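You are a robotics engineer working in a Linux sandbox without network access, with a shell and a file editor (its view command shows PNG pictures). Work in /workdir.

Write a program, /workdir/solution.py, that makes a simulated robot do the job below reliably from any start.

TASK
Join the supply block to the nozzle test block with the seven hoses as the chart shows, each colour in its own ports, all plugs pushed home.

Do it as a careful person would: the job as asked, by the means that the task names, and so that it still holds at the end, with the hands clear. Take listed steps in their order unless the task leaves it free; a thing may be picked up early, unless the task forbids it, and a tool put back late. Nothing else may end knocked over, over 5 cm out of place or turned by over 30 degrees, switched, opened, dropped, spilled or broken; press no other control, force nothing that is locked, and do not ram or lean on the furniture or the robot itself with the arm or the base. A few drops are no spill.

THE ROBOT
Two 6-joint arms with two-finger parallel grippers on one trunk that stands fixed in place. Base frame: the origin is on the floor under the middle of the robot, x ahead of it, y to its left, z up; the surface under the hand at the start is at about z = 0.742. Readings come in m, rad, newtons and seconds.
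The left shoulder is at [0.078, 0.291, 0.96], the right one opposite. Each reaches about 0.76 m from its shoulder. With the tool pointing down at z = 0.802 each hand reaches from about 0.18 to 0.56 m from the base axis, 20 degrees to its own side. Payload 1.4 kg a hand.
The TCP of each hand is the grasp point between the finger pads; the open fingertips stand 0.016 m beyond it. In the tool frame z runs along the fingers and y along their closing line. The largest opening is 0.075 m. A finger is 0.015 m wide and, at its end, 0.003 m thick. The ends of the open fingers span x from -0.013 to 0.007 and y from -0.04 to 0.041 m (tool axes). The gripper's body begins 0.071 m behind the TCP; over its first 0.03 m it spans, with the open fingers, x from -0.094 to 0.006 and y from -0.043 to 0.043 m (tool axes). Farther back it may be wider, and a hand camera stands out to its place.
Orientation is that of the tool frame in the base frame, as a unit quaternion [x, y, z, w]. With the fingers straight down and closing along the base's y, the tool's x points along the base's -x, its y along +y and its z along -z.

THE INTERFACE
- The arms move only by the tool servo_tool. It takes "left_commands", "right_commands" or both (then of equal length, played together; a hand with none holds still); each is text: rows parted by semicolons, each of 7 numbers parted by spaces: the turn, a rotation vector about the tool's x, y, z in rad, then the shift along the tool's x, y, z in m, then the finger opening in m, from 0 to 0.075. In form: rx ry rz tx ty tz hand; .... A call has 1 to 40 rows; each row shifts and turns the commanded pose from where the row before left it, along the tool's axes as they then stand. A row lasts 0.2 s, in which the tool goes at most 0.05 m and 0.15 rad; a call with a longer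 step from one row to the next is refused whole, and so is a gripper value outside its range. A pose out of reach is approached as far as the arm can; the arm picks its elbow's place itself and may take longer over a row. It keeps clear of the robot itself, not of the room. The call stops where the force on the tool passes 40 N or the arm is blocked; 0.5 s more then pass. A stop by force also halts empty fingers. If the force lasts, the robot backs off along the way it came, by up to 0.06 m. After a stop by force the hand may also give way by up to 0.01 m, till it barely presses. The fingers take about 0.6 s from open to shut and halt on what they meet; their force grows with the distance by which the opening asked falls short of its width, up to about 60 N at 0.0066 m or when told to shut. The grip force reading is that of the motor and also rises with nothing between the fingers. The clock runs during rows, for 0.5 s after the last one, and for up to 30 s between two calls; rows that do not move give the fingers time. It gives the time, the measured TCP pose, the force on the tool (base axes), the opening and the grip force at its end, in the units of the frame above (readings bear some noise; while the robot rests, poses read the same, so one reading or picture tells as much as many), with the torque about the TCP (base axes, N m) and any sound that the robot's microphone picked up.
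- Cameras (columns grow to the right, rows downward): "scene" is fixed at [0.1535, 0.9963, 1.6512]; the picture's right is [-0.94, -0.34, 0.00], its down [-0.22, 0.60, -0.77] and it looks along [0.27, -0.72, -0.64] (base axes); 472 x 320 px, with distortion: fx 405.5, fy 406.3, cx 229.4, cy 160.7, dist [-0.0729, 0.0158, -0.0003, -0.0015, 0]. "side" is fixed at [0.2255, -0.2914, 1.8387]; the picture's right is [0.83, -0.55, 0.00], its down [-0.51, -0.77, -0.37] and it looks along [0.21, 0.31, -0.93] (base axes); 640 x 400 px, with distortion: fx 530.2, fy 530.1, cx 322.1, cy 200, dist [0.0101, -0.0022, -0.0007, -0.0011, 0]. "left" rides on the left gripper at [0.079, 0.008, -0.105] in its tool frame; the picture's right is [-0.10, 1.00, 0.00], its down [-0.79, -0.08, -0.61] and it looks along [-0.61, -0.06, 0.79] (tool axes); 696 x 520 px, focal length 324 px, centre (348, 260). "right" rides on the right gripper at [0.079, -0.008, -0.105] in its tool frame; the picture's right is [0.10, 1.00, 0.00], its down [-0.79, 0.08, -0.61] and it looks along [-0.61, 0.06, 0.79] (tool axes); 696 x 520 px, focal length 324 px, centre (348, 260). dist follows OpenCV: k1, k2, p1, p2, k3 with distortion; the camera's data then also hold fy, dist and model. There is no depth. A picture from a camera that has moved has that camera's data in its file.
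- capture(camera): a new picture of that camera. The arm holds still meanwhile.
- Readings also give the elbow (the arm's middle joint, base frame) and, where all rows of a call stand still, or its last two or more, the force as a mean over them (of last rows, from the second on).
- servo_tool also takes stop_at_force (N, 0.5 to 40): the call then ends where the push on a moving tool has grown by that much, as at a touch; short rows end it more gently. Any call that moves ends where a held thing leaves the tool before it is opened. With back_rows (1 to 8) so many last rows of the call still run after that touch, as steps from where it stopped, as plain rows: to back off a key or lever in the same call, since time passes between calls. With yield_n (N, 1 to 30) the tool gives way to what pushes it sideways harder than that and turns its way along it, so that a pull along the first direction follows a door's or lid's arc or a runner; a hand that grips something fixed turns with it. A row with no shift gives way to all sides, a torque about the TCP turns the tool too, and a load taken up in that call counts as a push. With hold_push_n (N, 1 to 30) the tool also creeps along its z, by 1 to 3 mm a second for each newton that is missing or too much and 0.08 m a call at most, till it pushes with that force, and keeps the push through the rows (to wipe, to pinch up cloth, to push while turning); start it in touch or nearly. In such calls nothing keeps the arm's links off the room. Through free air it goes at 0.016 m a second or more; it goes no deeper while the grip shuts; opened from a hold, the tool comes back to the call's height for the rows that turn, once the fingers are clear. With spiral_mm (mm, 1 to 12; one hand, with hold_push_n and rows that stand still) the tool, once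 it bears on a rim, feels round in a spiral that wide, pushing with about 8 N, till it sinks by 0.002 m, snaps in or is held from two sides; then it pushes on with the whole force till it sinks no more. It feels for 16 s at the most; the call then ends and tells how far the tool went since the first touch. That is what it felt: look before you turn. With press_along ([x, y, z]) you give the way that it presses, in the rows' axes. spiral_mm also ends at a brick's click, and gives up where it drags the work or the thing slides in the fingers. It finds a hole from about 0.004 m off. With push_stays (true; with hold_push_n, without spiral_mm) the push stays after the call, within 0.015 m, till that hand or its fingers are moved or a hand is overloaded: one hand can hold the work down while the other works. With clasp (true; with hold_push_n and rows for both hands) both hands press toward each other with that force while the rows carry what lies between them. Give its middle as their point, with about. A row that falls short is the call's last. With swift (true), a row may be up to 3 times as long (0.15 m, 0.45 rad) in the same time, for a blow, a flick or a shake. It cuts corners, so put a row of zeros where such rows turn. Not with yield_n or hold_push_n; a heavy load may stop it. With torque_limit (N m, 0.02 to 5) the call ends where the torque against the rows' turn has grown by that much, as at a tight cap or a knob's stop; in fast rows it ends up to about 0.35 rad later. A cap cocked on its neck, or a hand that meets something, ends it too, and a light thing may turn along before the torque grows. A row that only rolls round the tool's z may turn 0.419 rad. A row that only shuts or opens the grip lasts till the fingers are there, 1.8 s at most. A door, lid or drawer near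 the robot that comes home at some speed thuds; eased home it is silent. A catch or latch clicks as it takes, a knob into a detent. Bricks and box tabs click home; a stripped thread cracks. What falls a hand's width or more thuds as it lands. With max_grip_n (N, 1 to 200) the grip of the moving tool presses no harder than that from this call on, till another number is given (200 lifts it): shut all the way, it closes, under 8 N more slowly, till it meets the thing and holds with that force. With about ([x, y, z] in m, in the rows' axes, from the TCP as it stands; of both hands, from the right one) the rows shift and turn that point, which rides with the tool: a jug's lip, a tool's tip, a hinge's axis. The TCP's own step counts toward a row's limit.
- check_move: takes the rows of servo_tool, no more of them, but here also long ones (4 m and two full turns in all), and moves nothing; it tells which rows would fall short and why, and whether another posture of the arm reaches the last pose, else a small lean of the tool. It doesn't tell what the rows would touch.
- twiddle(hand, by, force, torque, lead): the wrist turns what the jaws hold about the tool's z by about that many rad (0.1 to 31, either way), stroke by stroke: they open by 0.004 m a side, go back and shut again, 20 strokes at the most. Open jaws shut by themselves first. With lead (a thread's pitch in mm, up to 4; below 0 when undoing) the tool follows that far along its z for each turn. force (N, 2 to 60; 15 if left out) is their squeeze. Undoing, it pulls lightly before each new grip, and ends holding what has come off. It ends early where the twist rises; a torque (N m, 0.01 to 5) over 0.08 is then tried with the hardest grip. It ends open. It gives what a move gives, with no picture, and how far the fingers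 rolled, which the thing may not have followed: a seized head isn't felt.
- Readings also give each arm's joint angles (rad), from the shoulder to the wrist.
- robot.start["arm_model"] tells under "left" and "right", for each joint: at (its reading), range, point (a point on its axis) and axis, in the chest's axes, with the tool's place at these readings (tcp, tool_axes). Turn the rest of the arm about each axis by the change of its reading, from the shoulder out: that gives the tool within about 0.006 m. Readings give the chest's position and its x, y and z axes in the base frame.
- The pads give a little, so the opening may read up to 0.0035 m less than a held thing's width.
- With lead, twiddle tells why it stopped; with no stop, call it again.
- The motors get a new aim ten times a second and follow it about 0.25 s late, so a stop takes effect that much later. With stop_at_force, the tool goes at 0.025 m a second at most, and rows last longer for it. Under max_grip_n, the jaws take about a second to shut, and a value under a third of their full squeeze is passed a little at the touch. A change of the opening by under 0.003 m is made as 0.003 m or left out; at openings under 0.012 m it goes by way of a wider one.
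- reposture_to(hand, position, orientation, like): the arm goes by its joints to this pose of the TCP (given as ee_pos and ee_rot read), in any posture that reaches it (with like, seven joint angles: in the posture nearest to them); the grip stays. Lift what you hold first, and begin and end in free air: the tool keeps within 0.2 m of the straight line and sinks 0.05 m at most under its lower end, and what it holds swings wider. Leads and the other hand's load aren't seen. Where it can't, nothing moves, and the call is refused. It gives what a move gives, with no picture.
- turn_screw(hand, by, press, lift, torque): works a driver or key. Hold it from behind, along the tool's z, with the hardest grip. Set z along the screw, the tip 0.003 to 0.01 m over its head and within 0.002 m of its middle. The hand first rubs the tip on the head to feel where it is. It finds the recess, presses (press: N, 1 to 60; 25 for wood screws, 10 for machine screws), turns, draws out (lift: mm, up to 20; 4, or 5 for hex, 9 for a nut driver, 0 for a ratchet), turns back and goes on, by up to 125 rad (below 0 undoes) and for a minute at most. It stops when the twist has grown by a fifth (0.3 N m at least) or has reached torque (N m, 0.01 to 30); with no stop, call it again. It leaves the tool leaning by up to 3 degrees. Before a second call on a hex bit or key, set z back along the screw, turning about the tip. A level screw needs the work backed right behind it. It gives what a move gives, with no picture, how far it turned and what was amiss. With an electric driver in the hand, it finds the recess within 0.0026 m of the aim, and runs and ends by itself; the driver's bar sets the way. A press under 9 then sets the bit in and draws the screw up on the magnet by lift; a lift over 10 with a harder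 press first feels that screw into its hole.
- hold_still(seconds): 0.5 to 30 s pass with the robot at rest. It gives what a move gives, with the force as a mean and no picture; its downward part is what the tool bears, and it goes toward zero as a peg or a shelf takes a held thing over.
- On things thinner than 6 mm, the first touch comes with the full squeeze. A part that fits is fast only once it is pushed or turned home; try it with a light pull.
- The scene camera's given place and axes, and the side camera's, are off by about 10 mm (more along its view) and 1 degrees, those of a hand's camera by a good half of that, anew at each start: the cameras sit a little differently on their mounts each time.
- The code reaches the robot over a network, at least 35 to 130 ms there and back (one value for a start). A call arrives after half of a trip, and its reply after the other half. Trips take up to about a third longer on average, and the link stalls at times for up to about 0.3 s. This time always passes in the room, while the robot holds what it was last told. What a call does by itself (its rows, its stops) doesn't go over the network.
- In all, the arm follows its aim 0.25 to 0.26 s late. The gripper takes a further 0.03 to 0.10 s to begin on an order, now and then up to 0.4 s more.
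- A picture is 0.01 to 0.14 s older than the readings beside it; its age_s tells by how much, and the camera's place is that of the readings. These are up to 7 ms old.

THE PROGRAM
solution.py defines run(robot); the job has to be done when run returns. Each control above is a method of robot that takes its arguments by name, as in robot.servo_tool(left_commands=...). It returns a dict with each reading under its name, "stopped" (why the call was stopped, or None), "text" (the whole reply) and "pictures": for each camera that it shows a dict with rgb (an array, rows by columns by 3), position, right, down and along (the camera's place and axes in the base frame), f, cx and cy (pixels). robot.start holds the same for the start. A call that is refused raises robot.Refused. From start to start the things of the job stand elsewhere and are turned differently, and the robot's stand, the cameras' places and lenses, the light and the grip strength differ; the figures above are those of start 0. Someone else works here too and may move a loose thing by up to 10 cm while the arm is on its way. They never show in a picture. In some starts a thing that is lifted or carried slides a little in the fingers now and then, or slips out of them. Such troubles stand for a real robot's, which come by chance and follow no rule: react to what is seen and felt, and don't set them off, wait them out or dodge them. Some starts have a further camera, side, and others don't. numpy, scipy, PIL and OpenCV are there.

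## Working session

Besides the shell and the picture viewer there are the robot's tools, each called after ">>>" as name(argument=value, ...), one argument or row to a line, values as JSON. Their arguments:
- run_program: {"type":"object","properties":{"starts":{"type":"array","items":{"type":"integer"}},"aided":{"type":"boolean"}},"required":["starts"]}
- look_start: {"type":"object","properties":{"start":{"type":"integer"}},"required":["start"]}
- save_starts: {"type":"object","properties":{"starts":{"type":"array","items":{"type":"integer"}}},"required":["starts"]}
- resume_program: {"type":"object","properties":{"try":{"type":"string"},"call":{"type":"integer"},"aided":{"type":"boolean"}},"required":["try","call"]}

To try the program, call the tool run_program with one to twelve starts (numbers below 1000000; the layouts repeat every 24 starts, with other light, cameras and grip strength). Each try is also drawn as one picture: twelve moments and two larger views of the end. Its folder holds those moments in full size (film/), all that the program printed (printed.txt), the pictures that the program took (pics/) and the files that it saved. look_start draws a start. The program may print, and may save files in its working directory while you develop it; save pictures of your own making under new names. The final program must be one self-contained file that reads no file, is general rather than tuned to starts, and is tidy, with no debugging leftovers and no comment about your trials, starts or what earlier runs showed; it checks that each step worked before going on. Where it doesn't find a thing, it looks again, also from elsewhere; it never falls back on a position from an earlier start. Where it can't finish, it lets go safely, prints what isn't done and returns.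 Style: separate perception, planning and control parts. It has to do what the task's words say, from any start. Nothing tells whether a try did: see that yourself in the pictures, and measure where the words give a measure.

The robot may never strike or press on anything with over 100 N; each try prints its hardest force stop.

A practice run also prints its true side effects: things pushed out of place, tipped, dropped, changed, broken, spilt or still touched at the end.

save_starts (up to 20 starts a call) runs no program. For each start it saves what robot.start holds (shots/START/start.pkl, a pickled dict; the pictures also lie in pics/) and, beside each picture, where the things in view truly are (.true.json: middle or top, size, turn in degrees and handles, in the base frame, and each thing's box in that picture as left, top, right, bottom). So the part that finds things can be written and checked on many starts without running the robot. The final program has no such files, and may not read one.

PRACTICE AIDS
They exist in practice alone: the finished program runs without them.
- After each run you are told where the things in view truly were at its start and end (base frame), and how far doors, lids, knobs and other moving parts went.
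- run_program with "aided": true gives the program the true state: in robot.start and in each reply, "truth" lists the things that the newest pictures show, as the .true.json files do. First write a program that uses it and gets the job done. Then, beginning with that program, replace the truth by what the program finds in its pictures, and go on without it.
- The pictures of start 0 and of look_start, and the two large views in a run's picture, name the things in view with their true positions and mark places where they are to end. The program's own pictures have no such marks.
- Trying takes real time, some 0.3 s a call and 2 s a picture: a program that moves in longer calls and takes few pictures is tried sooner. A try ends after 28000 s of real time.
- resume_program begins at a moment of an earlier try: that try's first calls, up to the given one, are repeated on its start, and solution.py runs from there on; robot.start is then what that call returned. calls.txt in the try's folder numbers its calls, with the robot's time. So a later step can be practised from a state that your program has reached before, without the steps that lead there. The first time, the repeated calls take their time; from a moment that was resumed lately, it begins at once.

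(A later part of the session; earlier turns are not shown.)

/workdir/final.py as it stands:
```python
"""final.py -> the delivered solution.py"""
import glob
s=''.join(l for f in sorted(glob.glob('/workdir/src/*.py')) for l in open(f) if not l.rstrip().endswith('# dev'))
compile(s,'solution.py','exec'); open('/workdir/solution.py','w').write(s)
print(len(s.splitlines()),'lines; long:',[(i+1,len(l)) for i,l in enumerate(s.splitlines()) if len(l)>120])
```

View /workdir/v/c.png

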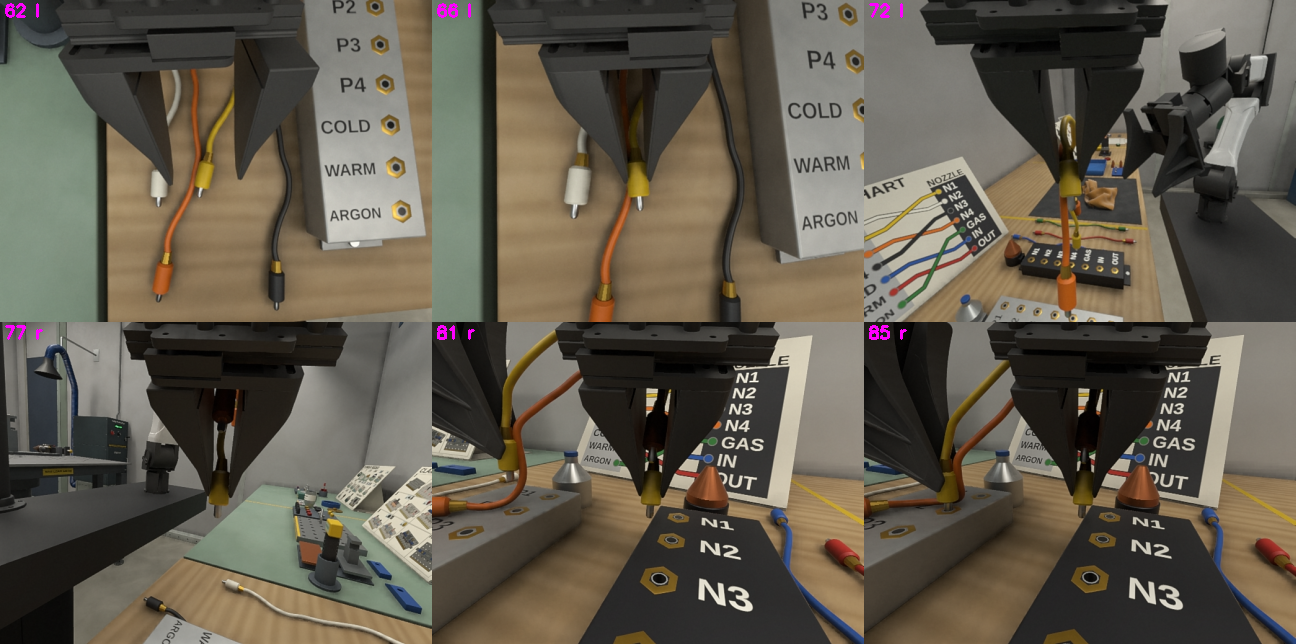

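```bash
cd /workdir; ls; ls runs | tail -15; wc -l src/*; md5sum solution.py v/solution_045.py
```

```text
build.py
dev
ed.py
final.py
mont.py
pics
runs
shots
solution.py
src
src_036
src_037
src_043
src_045
start0
v
043_start2422
043_start2423
044_start2416
045_start2400
045_start2401
045_start2402
045_start2403
045_start2404
045_start2405
045_start2406
045_start2407
045_start2408
045_start2409
045_start2410
045_start2411
  193 src/a_model.py
  305 src/b_ports.py
  273 src/c_plugs.py
  369 src/d_plan.py
  116 src/e_control.py
  507 src/f_job.py
 1763 total
86d18d0b83aa81b19c4b24170b0fad36  solution.py
3f4222fdfb01bc1e3cee8d9f181693bb  v/solution_045.py
```

```bash
cd /workdir/dev; export OMP_NUM_THREADS=1; cat fin.py | head -40; python3 fin.py '045*' 2>&1 | tail -5
```

```text
"""fin.py pat : last left and right pictures of each run"""
from ld import *
ims=[];lab=[]
for d in sorted(glob.glob('/workdir/runs/'+sys.argv[1])):
    for h in HANDS:
        f=sorted(glob.glob(d+'/pics/*_%s.png'%h),key=lambda f:int(os.path.basename(f).split('_')[0]))[-2]
        ims.append(cv2.imread(f)[::-1,::-1][250:500,100:600].copy()); lab.append(d.split('start')[-1])
mont(ims,4,'/workdir/v/a.png',0.8,labels=lab)
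```

```bash
cd /workdir; python3 final.py | tail -3; md5sum solution.py v/solution_045.py
```

```text
1735 lines; long: []
3f4222fdfb01bc1e3cee8d9f181693bb  solution.py
3f4222fdfb01bc1e3cee8d9f181693bb  v/solution_045.py
```

View /workdir/v/a.png

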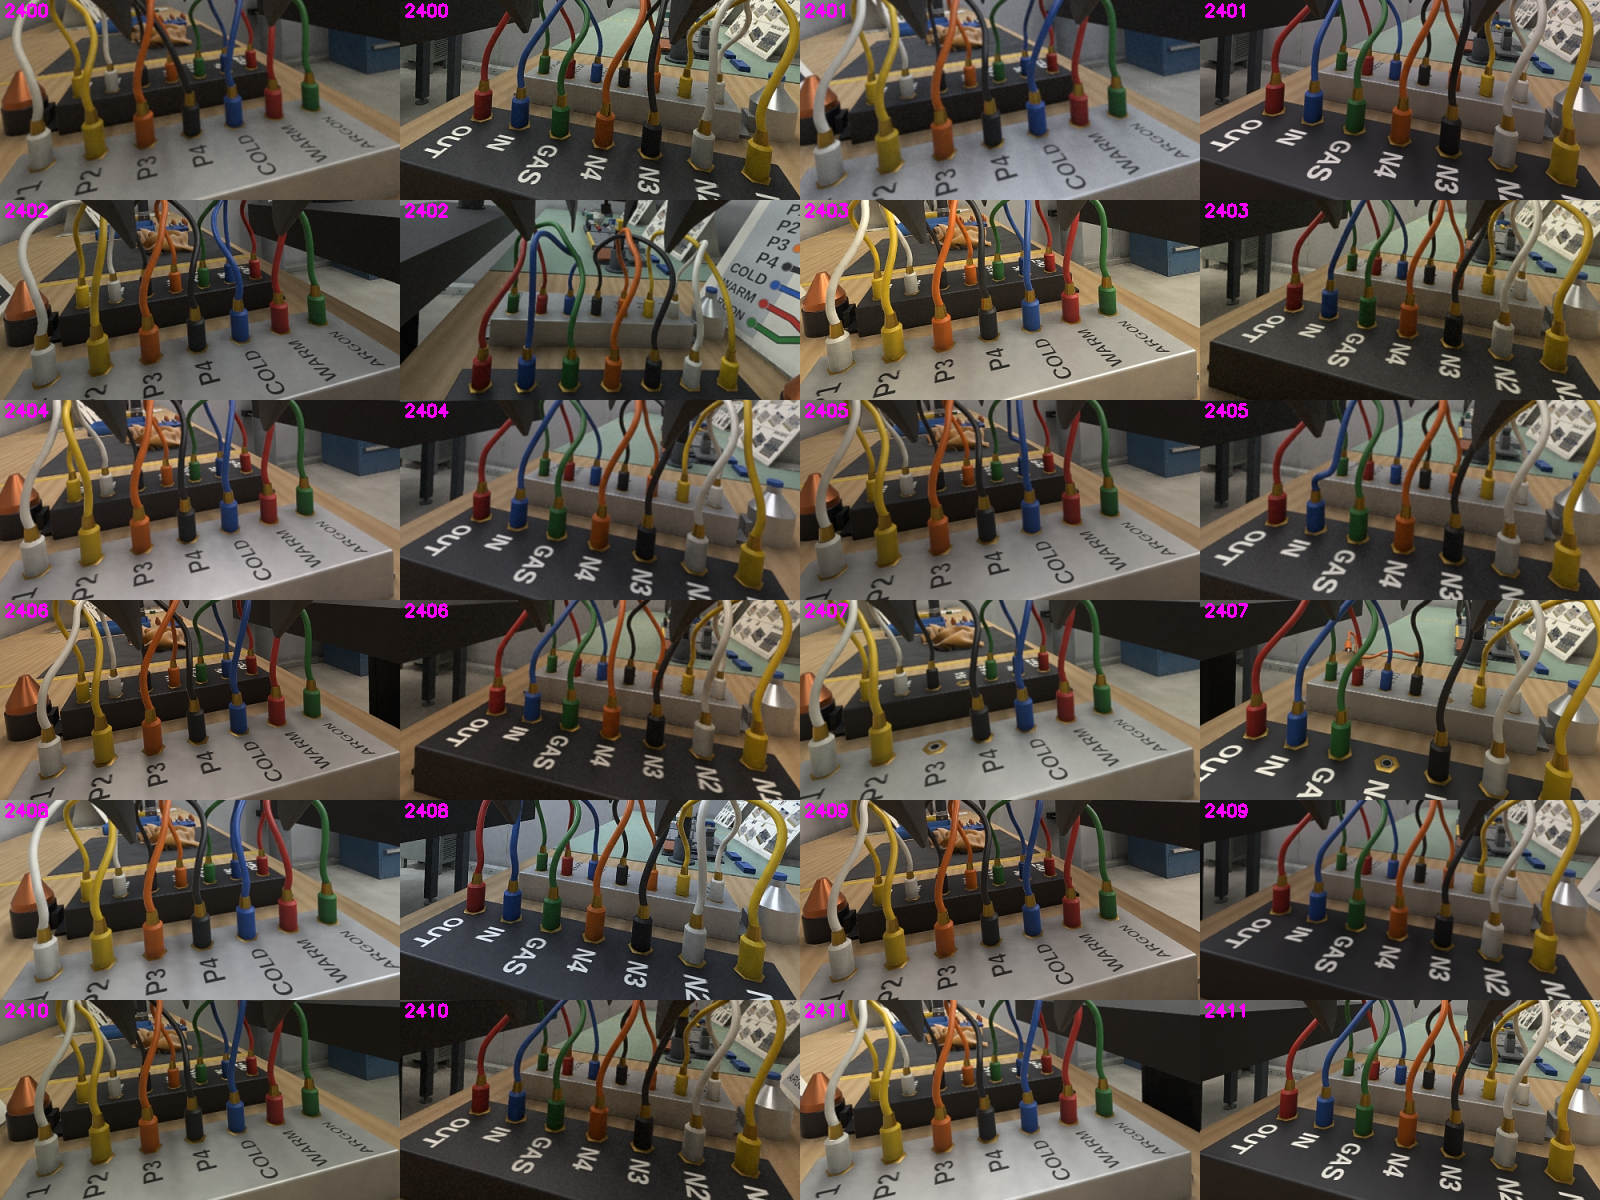

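```bash
cd /workdir; cat src/f_job.py
```

```text
class Job:
    """The steps of the job, each checked before the next."""

    REST = {hand: frame(attitude(0.0, 10.0), [0.32, 0.38 * SIDE[hand], 1.0]) for hand in HANDS}
    # Heading, tilt, distance, and how far beyond the middle of the ports to look.
    SURVEY = [(-80, 48, 0.26, 0.02), (-45, 38, 0.40, 0.0), (0, 35, 0.22, 0.0), (-30, 25, 0.2, 0.06),
              (-60, 10, 0.2, -0.02), (-10, -20, 0.22, -0.03), (10, 0, 0.27, -0.05)]
    PATIENCE = 3000.0  # s, after which no more hose is begun
    STROKE = [10, 14, 18, 22, 26, 29, 31, 33, 28, 23, 18, 13, 8, 4]  # N, row by row
    # Where to look for hoses, from the middle of the ports, with heading and tilt.
    SEARCH = [(-0.08, 0.24, -70, 10), (-0.11, 0.2, 0, -10), (0.12, 0.22, -50, 15), (0.0, 0.0, -60, 5),
              (-0.11, 0.33, 0, -10), (-0.16, 0.03, -30, -5)]

    def __init__(self, robot):
        self.arms = Arms(robot)
        self.calibration = self.planner = None
        self.grips = {}  # for each hand that holds a plug, that plug in the tool frame
        self.spoilt = set()  # the hands that have to take their plug anew
        self.seated = {}  # for each port index, the colour of the plug that is home in it
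        self.doubted = set()  # the seated plugs, as hand and colour, that were not seen home
        self.tried = {colour: [] for colour in CHART}  # the grasps tried on each hose
        self.order = list(CHART)

    # ---- looking and moving ----

    def look(self, hand):
        picture = self.calibration.picture(hand, self.arms.capture(hand), self.arms.joints(hand), self.arms.width(hand))
        keep(picture, self)  # dev
        return picture

    def pose(self, hand):
        return self.calibration.tool(hand, self.arms.joints(hand))

    def held_plug(self, hand):
        return self.grips[hand].moved(self.pose(hand))

    def travel(self, poses, settle=(), pace=0.6):
        goals = {hand: self.calibration.joints(hand, pose) for hand, pose in poses.items()}
        if min(joint_room(goal) for goal in goals.values()) < -0.02:
            raise Setback("a pose is out of reach")
        self.arms.glide(self.planner.ways(self.arms.aim, goals, self.arms.opening), pace, settle)
        if not all(self.holds_plug(hand) for hand in self.grips):
            raise Setback("a plug slipped from the fingers")

    def straight(self, hand, pose, steps):
        """Joint angles for a short way to the pose, ahead of it by the joints' friction."""
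        start, goal = self.arms.aim[hand], self.calibration.joints(hand, pose)
        lead = STICTION * np.tanh((goal - start) / STICTION)
        return np.linspace(start, goal, steps + 1)[1:] + lead

    def holds_plug(self, hand):
        return self.arms.opening[hand] == 0 and 0.0105 < self.arms.width(hand) < 0.0148

    def draw_back(self, hand, offset):
        """Moves the hand straight into free air, and lets it settle there."""
        start = self.arms.aim[hand]
        path = inverse(hand, shifted(forward(hand, start), np.linspace(0, offset, 6)))
        path = np.clip(path[joint_room(path) > -0.4], JOINT_LOW + 0.02, JOINT_HIGH - 0.02)
        self.arms.glide({hand: np.vstack([start, start, path])}, 0.3, [hand])
        self.arms.trust_readings(hand)

    # ---- the survey ----

    def sweep_to(self, poses):
        """Moves high over the table toward these poses; a picture from short of them is as good."""
        with suppress(Setback):
            self.arms.glide({hand: np.linspace(self.arms.aim[hand], inverse(hand, pose), 25)
                             for hand, pose in poses.items()}, 0.7)
        self.arms.wait(0.5)

    def first_sight(self, hand):
        """Looks across the table till a whole row of ports is in the picture."""
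        places = [(x, y) for x in (0.42, 0.54, 0.3) for y in (0.0, -0.1, 0.1, -0.2, 0.2)]
        if self.calibration:
            places.insert(0, self.calibration.rows[HANDS.index(hand), :2])
        for place in places:
            self.sweep_to({hand: view_pose(hand, np.append(place, BLOCK_TOP), -80, 20, 0.33)})
            q = self.arms.joints(hand)
            picture = Picture(hand, self.arms.capture(hand), q, forward(hand, q) @ CAMERA_MOUNT[hand], None, [])
            keep(picture, self)  # dev
            row, side = find_row(picture)
            if side:
                self.calibration = self.calibration or Calibration(row, side)
                self.calibration.add(picture, 7 * HANDS.index(side) + np.arange(7), picture.project(row))
                return picture
        raise Setback("the ports were not found")

    def survey(self):
        """Finds the ports and calibrates each arm by views of them from many sides."""
        self.sweep_to(self.REST)
        for hand in HANDS:
            pictures, calibration = [self.first_sight(hand)], self.calibration
            for heading, tilt, distance, beyond in self.SURVEY:
                calibration.solve()
                target = calibration.ports.mean(axis=0) + [beyond, 0.02 * SIDE[hand], 0.0]
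                self.sweep_to({hand: view_pose(hand, target, heading, tilt, distance)})
                pictures.append(self.look(hand))
                index, uv = sight_ports(pictures[-1], calibration.ports, 30)
                if len(index) >= 4:
                    calibration.add(pictures[-1], index, uv)
            calibration.fingertips[hand] = find_fingertips(pictures)
            calibration.solve()
            for picture in pictures:
                picture.camera = calibration.camera(hand, picture.joints)
            calibration.grey[hand] = find_grey(pictures, calibration.ports)
            note(hand, [(len(m), *m.mean(0).round(1).tolist()) for m in calibration.misfits(hand)])  # dev
            self.sweep_to({hand: self.REST[hand]})
        self.planner = Planner(self.calibration, self.seated)
        note("bench", self.planner.bench[:2, 3])  # dev

    # ---- taking up a hose ----

    def look_from(self, poses):
        """Pictures from these poses, with the fingers wide open and an idle hand at rest."""
        self.arms.opening.update(left=WIDE_OPEN, right=WIDE_OPEN)
        self.travel({**self.REST, **poses})
        self.arms.wait(0.5)
        return [self.look(hand) for hand in poses]

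    def choose_order(self):
        """Puts first a hose that lies between the blocks: it can't wait till others arch over it."""
        bench, floor = self.planner.bench, self.planner.floor()
        picture, = self.look_from({"left": self.planner.overlook("left", bench[:3, 3] + TABLE_Z * UP, -70, 0, 0.31)})
        floor = floor[abs(apply(np.linalg.inv(bench), floor)[:, 1]) < 0.08]
        self.order.sort(key=lambda colour: not lying_plugs(picture, colour, floor))

    def sightings(self, colour):
        """Looks the table and the blocks over; for each view, the loose plugs of that colour."""
        first = "left" if CHART[colour]["left"].startswith("P") else "right"
        views = list(product((first, OTHER[first]), self.SEARCH))
        views.insert(1 if self.tried[colour] else len(self.SEARCH), (None, None))
        for hand, view in views:
            if hand:
                x, y, heading, tilt = view
                target = apply(self.planner.bench, [x, SIDE[hand] * y, TABLE_Z])
                pictures = self.look_from({hand: self.planner.overlook(hand, target, heading, tilt, 0.31)})
                plugs = lying_plugs(pictures[0], colour, self.planner.floor())
            else:
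                target = apply(self.planner.bench, [-0.04, 0.0, BLOCK_TOP])
                pictures = self.look_from({hand: self.planner.overlook(hand, target, -70, 28, 0.34) for hand in HANDS})
                plugs = fallen_plugs(pictures, colour)
            for plug in plugs: seen("lying" if hand else "fallen", colour, plug, pictures, plug.centre.round(3))  # dev
            yield plugs

    def find_hose(self, colour):
        """The best grasp on a plug of that colour; the longer the search, the poorer it may be."""
        best = None
        for number, plugs in enumerate(self.sightings(colour)):
            for hand, plug in product(HANDS, plugs):
                grasp = self.planner.grasp_lying(hand, plug, self.tried[colour])
                grasp.cost += 25 * shortfall(plug.score, 0.6)  # a poor likeness may be mere lettering
                if not best or grasp.cost < best.cost:
                    best = grasp
            if best: note("best cost %.2f" % best.cost, best.hand)  # dev
            if best and best.cost < 2.0 + number:
                return best
        raise Setback("the hose was not found within reach")

    def pick_up(self, colour):
        grasp = self.find_hose(colour)
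        hand = grasp.hand
        self.tried[colour].append(grasp)
        self.arms.opening[hand] = 0.044
        self.travel({**self.REST, hand: shifted(grasp.pose, 0.055 * grasp.back)}, [hand])
        self.arms.trust_readings(hand)
        picture = self.look(hand)
        sure = UP if abs(grasp.plug.axis[2]) < 0.5 else grasp.back
        axes = np.vstack([square_to(sure), sure]).T
        plugs = plugs_near(picture, colour, Belief(grasp.plug, [0.008, 0.008, 0.002], [0.3, 0.3, 0.06], axes))
        if plugs: seen("close", colour, plugs[0], [picture])  # dev
        if not plugs or plugs[0].score < 0.42 or not is_painted(picture, colour, plugs[0]):
            raise Setback("the plug is no longer where it was seen")
        grasp = self.tried[colour][-1] = self.planner.grasp_lying(hand, plugs[0], self.tried[colour][:-1])
        self.arms.opening[hand] = grasp.opening
        self.travel({hand: shifted(grasp.pose, 0.024 * grasp.back)}, [hand])
        self.arms.must_play({hand: self.straight(hand, grasp.sunk, 7)})
        grip = grasp.plug.moved(np.linalg.inv(self.pose(hand)))
        note("pick", hand, "angle %.0f open %.3f cost %.2f" % (grip_angle(grip), grasp.opening, grasp.cost), (grip.centre * 1000).round(1), "roll %.2f" % grasp.pose[2, 1])  # dev
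        if grip.centre[2] > GRIP_POINT[2] + 0.013:
            raise Setback("the fingers did not get down to the plug")
        self.arms.grip(hand, 0.0)
        self.note_grip(hand, colour, grip)
        self.arms.must_play({hand: self.straight(hand, shifted(grasp.pose, 0.05 * grasp.back), 4)})
        self.travel({hand: self.planner.hoist(hand, grasp.plug)}, pace=0.5)

    def note_grip(self, hand, colour, grip):
        """Checks by their opening and by eye that the shut fingers hold the plug, and notes how."""
        picture, pose = self.look(hand), self.pose(hand)
        grip = Plug(grip.centre * [1, 0, 1], unit(grip.axis * [1, 0, 1]))
        belief = Belief(grip.moved(pose), [0.003, 0.001, 0.003], 0.02, pose[:3, :3])
        plug = max(plugs_near(picture, colour, belief) + [fit_plug([picture], colour, belief.plug, belief)],
                   key=lambda plug: plug.score)
        g = plug.moved(np.linalg.inv(pose)); seen("held", colour, plug, [picture], "w %.4f angle %.0f" % (self.arms.width(hand), grip_angle(grip)), (g.centre * 1000).round(1), belief=belief)  # dev
        if not self.holds_plug(hand) or self.arms.width(hand) < 0.0116 or plug.score < 0.18:
            raise Setback("the fingers did not close on the plug")
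        self.grips[hand] = Plug(apply(np.linalg.inv(pose), plug.centre), grip.axis)
        self.spoilt.discard(hand)

    # ---- passing the hose between the hands ----

    def offer(self, hand):
        """The pose in which a hand offers its hose to the other, and how the free plug then hangs."""
        pose = self.planner.presentation(hand, self.grips[hand])
        return pose, Plug(dangle(pose, self.grips[hand]), -UP)

    def leave_hanging(self, hand):
        """Lets go of a plug just where it will hang from the other hand."""
        offer, plug = self.offer(OTHER[hand])
        pose = self.planner.grasp_hanging(hand, plug, offer, grip_angle(self.grips[hand]))
        self.travel({OTHER[hand]: offer, hand: pose}, pace=0.5)
        del self.grips[hand]
        self.arms.grip(hand, WIDE_OPEN)
        self.draw_back(hand, -0.06 * facing(pose))

    def find_hanging(self, hand, colour):
        """Finds the plug that hangs from the other hand, in two views that agree."""
        offer, expected = self.offer(OTHER[hand])
        self.arms.opening[hand] = WIDE_OPEN
        pictures = []
        for heading, lean in ((-35, 0.3), (-85, 0.4), (-20, 0.8)):
            view = self.planner.overlook(hand, expected.centre, heading, 60, 0.25)
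            self.travel({OTHER[hand]: offer, hand: view}, pace=0.45)
            self.arms.wait(2.0)
            pictures = [self.look(hand), pictures[0] if pictures else self.look(OTHER[hand])]
            belief = Belief(expected, 0.04, lean)
            plug = locate_plug(pictures, colour, belief, 0.004)
            seen("hanging", colour, plug, pictures, "off", ((plug.centre - expected.centre) * 1000).round(1), plug.axis.round(2), [int(p.shows(plug.centre)) for p in pictures], belief=belief)  # dev
            if plug.score > 0.3:
                if pictures[1].shows(plug.centre):
                    return plug
                expected = Plug(plug.centre, unit(plug.axis - UP))
        raise Setback("the hanging plug was not found")

    def take_hanging(self, hand, colour):
        """Takes the plug that hangs from the other hand, or takes it anew."""
        if hand in self.grips:
            self.leave_hanging(hand)
        plug = self.find_hanging(hand, colour)
        # A hose that hangs straight passes nearer to the gripper's body than one that arches away.
        angle = GRIP_ANGLE + (0 if self.held_plug(OTHER[hand]).axis[2] < -0.2 else 3)
        for step in range(6):
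            self.travel({hand: self.planner.grasp_hanging(hand, plug, self.pose(OTHER[hand]), angle)}, [hand], 0.5)
            self.arms.trust_readings(hand)
            picture, pose = self.look(hand), self.pose(hand)
            plugs = plugs_near(picture, colour, Belief(plug, 0.012, [0.03, 0.1, 0.03], pose[:3, :3]))
            if not plugs or plugs[0].score < 0.3:
                raise Setback("the hanging plug was lost from sight")
            plug = plugs[0]
            grip = plug.moved(np.linalg.inv(pose))
            ahead = np.cross(plug.axis, pose[:3, 1])
            offset = plug.centre - apply(pose, GRIP_POINT)
            short = offset @ ahead
            seen("near", colour, plug, [picture], "angle %.0f short %.1f" % (angle, short * 1000), ((grip.centre - GRIP_POINT) * 1000).round(1), plug.axis.round(2))  # dev
            if short < 0.002 and np.linalg.norm(offset) < 0.01:
                self.arms.must_play({hand: self.straight(hand, shifted(pose, offset), 2)})
                self.arms.grip(hand, 0.0)
                if self.arms.width(hand) < 0.02:
                    self.note_grip(hand, colour, Plug(GRIP_POINT, grip.axis))
                    return
                # The roots of the fingers have met the hose.
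                note("roots", self.arms.width(hand))  # dev
                self.arms.grip(hand, WIDE_OPEN)
                angle += 4
            elif short > (0.002 if step else 0.006):
                # A plug that keeps ahead of the fingers is pushed by the gripper's body on its hose.
                angle += min(1 + 400 * short, 5 + 150 * short)
                plug.centre -= max(short - 0.008, 0) * ahead
        raise Setback("the hanging plug kept moving away")

    def well_held(self, hand):
        """Whether the hand can plug in without taking its plug anew."""
        grip = self.grips.get(hand)
        return (grip is not None and hand not in self.spoilt and -7 < grip_angle(grip) - GRIP_ANGLE < 11
                and (grip.centre - GRIP_POINT) @ grip.axis > -0.0045)

    # ---- plugging in ----

    def past_own_plug(self, picture):
        """The picture, with the plug in its own hand marked as blocking the view."""
        if picture.hand in self.grips:
            picture.hide(apply(np.linalg.inv(self.calibration.mount(picture.hand)), self.grips[picture.hand].corners))
        return picture

    def measure(self, hand, colour, port, spread):
        """Finds the held plug in both cameras' pictures, relative to the ports."""
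        pictures = [self.look(hand), self.past_own_plug(self.look(OTHER[hand]))]
        for picture in pictures:
            anchor(picture, self.calibration.ports, self.seated, port)
        pose = pictures[0].camera @ np.linalg.inv(self.calibration.mount(hand))
        fingers = [pictures[1].local(apply(pose, solid)) for solid in gripper_solids(self.arms.width(hand))[:2]]
        pictures[1].hide(min(fingers, key=lambda corners: np.linalg.norm(corners[0])))
        held = self.grips[hand].moved(pose)
        belief = Belief(held, [spread, 0.001, spread], [0.05, 0.015, 0.05], pose[:3, :3])
        plug = locate_plug(pictures, colour, belief, 0.0007)
        loosely = Belief(held, [0.004, 0.001, 0.004], [0.3, 0.015, 0.3], pose[:3, :3])
        slid = locate_plug(pictures, colour, loosely, 0.0007)
        if slid.score > plug.score + 0.04:
            plug = slid
        grip = plug.moved(np.linalg.inv(pose))
        seen("port", colour, plug, pictures, "marks", [getattr(p, "marks", 0) for p in pictures], "tip", ((plug.tip - port) * 1000).round(1), "lean", np.degrees(plug.axis[:2]).round(1), "grip %.1f" % grip_angle(grip), (grip.centre * 1000).round(1), belief=belief, port=port)  # dev
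        if plug.score < 0.15:
            raise Setback("the held plug was not seen")
        self.grips[hand] = grip
        return plug

    def pressing(self, hand, q, forces):
        """Joint angles to command so that the plug, resting at q, presses down with these forces."""
        return q - np.outer(forces, levers(hand, q, self.grips[hand].tip) / STIFFNESS)

    def take_places(self, hand, colour):
        """Brings the plug over its port, and the other hand to where it can watch."""
        other, port = OTHER[hand], self.calibration.port(hand, colour)
        heading = self.planner.plugging_heading(hand, self.grips[hand], port)
        pose = upright_pose(self.grips[hand], heading, port + HOVER * UP)
        blank = self.calibration.picture(other, np.zeros((*PICTURE_SIZE[::-1], 3)),
                                         self.arms.joints(other), self.arms.width(other))
        watch = self.planner.watch_pose(other, port, pose, other in self.grips, self.past_own_plug(blank))
        note("plug in", hand, "heading", heading)  # dev
        self.travel({hand: run_up(pose), other: watch}, pace=0.5)
        self.travel({hand: shifted(pose, 0.004 * UP)}, [hand], 0.3)
        self.arms.trust_readings(hand)
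        return heading

    def plug_in(self, hand, colour):
        """Sets the pin down till it is seen in the hole, and pushes till it snaps."""
        port, heading = self.calibration.port(hand, colour), self.take_places(hand, colour)
        aimed = self.measure(hand, colour, port, 0.003).moved(np.linalg.inv(self.pose(hand)))
        nudge, snaps = np.zeros(3), self.arms.snaps
        # What to try after a vain push: with the pin in the hole other leans, else other places.
        leans, shifts = [0, 0, 4, -4], [0, 0.0022, -0.0022, 0.0044, -0.0044, 0.0066]
        for attempt in range(14):
            if not (self.well_held(hand) and leans and shifts):
                break
            note("nudge", (nudge * 1000).round(1), "aim %.1f" % grip_angle(aimed), leans[0], shifts[0])  # dev
            axis = turn(1, np.radians(leans[0])) @ aimed.axis
            shift = shifts[0] * turn(2, np.radians(heading))[:, 0]
            pose = upright_pose(Plug(aimed.tip - TIP_REACH * axis, axis), heading, port + nudge + shift)
            self.travel({hand: shifted(pose, HOVER * UP)}, [hand], 0.3)
            descent = self.straight(hand, shifted(pose, -0.002 * UP), 4)
            resting = descent[-1]
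            self.arms.must_play({hand: np.vstack([descent, self.pressing(hand, resting, [2, 4, 6])])})
            plug = self.measure(hand, colour, port, 0.0015)
            miss, depth = (port + shift - plug.tip) * [1, 1, 0], port[2] - plug.tip[2]
            slack = np.interp(depth, [0.0004, 0.0013], [0.0011, 0.003 + abs(shifts[0])]) + 0.00015 * attempt
            if np.linalg.norm(miss) < slack:
                self.arms.play({hand: self.pressing(hand, resting, self.STROKE)})
                note("stroke", self.arms.reply[hand + "_wrist_force"], truth(colour, plug))  # dev
                (leans if depth > 0.0011 else shifts).pop(0)
                # With the pin in the hole, the barrel's place tells how the plug leans.
                plug.axis, miss = unit(plug.axis + miss / (2 * TIP_REACH)), miss / 2
            if self.arms.snaps > snaps:
                self.seated[port_index(hand, colour)] = colour
                self.let_go(hand, pose)
                return
            self.arms.must_play({hand: np.vstack([resting, self.calibration.joints(hand, shifted(pose, HOVER * UP))])})
            nudge += np.clip((0.6 if attempt else 0.8) * miss, -0.006, 0.006)
            axis = unit(0.3 * aimed.axis + 0.7 * plug.axis @ pose[:3, :3])
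            aimed = Plug(aimed.tip - TIP_REACH * axis, axis)
        self.spoilt.add(hand)
        raise Setback("the plug did not snap in")

    def let_go(self, hand, pose):
        """Opens the fingers round a seated plug and draws them back."""
        self.arms.play({hand: [self.calibration.joints(hand, shifted(pose, -0.009 * UP))]})
        del self.grips[hand]
        self.arms.grip(hand, 0.03)
        self.draw_back(hand, 0.025 * UP - 0.035 * facing(pose))

    def unplug(self, hand, colour):
        """Pulls a seated plug out again, to get at the other end of its hose."""
        index, port = port_index(hand, colour), self.calibration.port(hand, colour)
        grip, plug = GOOD_GRIP, seated_plug(port)
        others = Planner(self.calibration, {k: c for k, c in self.seated.items() if k != index})
        pose = upright_pose(grip, others.plugging_heading(hand, grip, port), plug.tip)
        self.arms.opening[hand] = 0.03
        self.travel({hand: shifted(pose, 0.015 * UP - 0.03 * facing(pose))}, [hand])
        self.arms.trust_readings(hand)
        found = find_seated(self.look(hand), colour, port, 0.004)
        if found.score > 0.3:
            pose = shifted(pose, found.centre - plug.centre)
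        self.arms.must_play({hand: self.straight(hand, pose, 6)})
        self.arms.grip(hand, 0.0)
        if self.arms.width(hand) > 0.004:
            self.note_grip(hand, colour, grip)
        del self.seated[index]
        self.doubted.discard((hand, colour))
        if hand not in self.grips:
            raise Setback("the port is empty")
        self.draw_back(hand, 0.07 * UP)
        note("unplugged", self.held_plug(hand).centre - plug.centre, self.arms.width(hand))  # dev
        if OTHER[hand] in self.open_ends(colour) and OTHER[hand] not in self.grips:
            self.travel({hand: self.planner.hoist(hand, plug)}, pace=0.4)

    # ---- the whole job ----

    def open_ends(self, colour):
        return [hand for hand in HANDS if port_index(hand, colour) not in self.seated]

    def connect(self, colour):
        """Does whatever that hose still needs."""
        for hand in HANDS:
            if (hand, colour) in self.doubted:
                self.unplug(hand, colour)
        ends = self.open_ends(colour)
        if not ends:
            return
        if len(ends) == 1 and not self.well_held(ends[0]):
            hand = ends[0]
            self.travel({hand: shifted(self.pose(hand), 0.01 * UP) if hand in self.grips else self.REST[hand]})
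            self.unplug(OTHER[hand], colour)
        if not self.grips:
            self.pick_up(colour)
        for _ in range(4):
            lacking = [hand for hand in self.open_ends(colour) if not self.well_held(hand)]
            if lacking:
                self.take_hanging(min(lacking, key=self.grips.__contains__), colour)
        snapshot(self, "held " + colour)  # dev
        for hand in self.open_ends(colour):
            self.plug_in(hand, colour)

    def recover(self):
        """After a setback: lets go of all but a firmly held plug, and brings the hands into free air."""
        for hand in HANDS:
            if not self.holds_plug(hand):
                self.grips.pop(hand, None)
            with suppress(Setback):
                if hand not in self.grips and not self.arms.opening[hand]:
                    self.arms.grip(hand, 0.03)
                low = forward(hand, self.arms.joints(hand))[2, 3] < 0.95
                self.draw_back(hand, low * np.array([0.0, 0.01 * SIDE[hand], 0.03]))

    def put_down(self, colour):
        """Lays a held hose beside the blocks; with one end plugged in, lays the other by its port."""
        if len(self.grips) == 2:
            self.leave_hanging(OTHER[self.tried[colour][-1].hand])
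        for hand in list(self.grips):
            if len(self.open_ends(colour)) == 2:
                plug = self.planner.resting_place(hand)
                self.travel({**self.REST, hand: self.planner.hoist(hand, plug)}, pace=0.4)
                self.travel({hand: frame(attitude(0.0, 10.0), plug.centre - 0.14 * plug.axis + 0.22 * UP)}, pace=0.3)
                self.travel({hand: frame(attitude(0.0, 0.0), plug.centre + 0.03 * UP)}, pace=0.3)
            else:
                beside = self.calibration.port(hand, colour) + [0.0, 0.025 * SIDE[hand], 0.03]
                self.travel({hand: frame(attitude(-87.0 * SIDE[hand], GRIP_ANGLE), beside)}, pace=0.3)
            del self.grips[hand]
            self.arms.grip(hand, 0.04)
            self.draw_back(hand, np.array([0.0, 0.03 * SIDE[hand], 0.06]))
            note("put down")  # dev

    def persist(self, tries, step, *arguments):
        """Tries a step till it works, and recovers after each setback. Tells whether it worked."""
        for _ in range(tries):
            try:
                step(*arguments)
                return True
            except Setback as setback:
                note("SETBACK", setback)  # dev
                if self.planner: snapshot(self, "setback")  # dev
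                print(f"Setback: {setback}.")
                self.recover()
        return False

    def attend(self, colour):
        """Connects a hose; one that resists is laid down and taken up afresh."""
        for _ in range(2):
            if self.arms.time < self.PATIENCE and not self.persist(4, self.connect, colour):
                self.persist(2, self.put_down, colour)
                self.grips.clear()
                self.recover()

    def inspect(self):
        """Looks at each block from two sides, and notes the plugs that are not seen home."""
        middles = {hand: self.calibration.ports[7 * HANDS.index(hand) + 3] + 0.02 * UP for hand in HANDS}
        views = [self.look_from({hand: self.planner.overlook(hand, middles[hand], heading, 48, 0.22) for hand in HANDS})
                 for heading in (-100, -70)]
        self.doubted = set()
        for hand, pictures in zip(HANDS, zip(*views)):
            ports = {colour: self.calibration.port(hand, colour)
                     for colour in CHART if hand not in self.open_ends(colour)}
            if ports:
                self.doubted.update(product([hand], plugs_amiss(pictures, ports)))

    def undone(self):
        """The hose ends, as hand and colour, that are not known to be home."""
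        return sorted(self.doubted | {(hand, colour) for colour in CHART for hand in self.open_ends(colour)})

    def work(self):
        if not self.persist(3, self.survey):
            return
        self.persist(2, self.choose_order)
        for _ in range(3):
            for colour in self.order:
                if any(c == colour for _, c in self.undone()): snapshot(self, "hose " + colour)  # dev
                self.attend(colour)
            snapshot(self, "inspect")  # dev
            if self.persist(2, self.inspect) and not self.undone():
                break
        self.persist(3, self.travel, self.REST)


def run(robot):
    job = Job(robot)
    job.work()
    for hand, colour in job.undone():
        print(f"Not done: the {colour} hose is not known to be home in port {CHART[colour][hand]}.")
    if not job.undone():
        print("All seven hoses are connected.")
```

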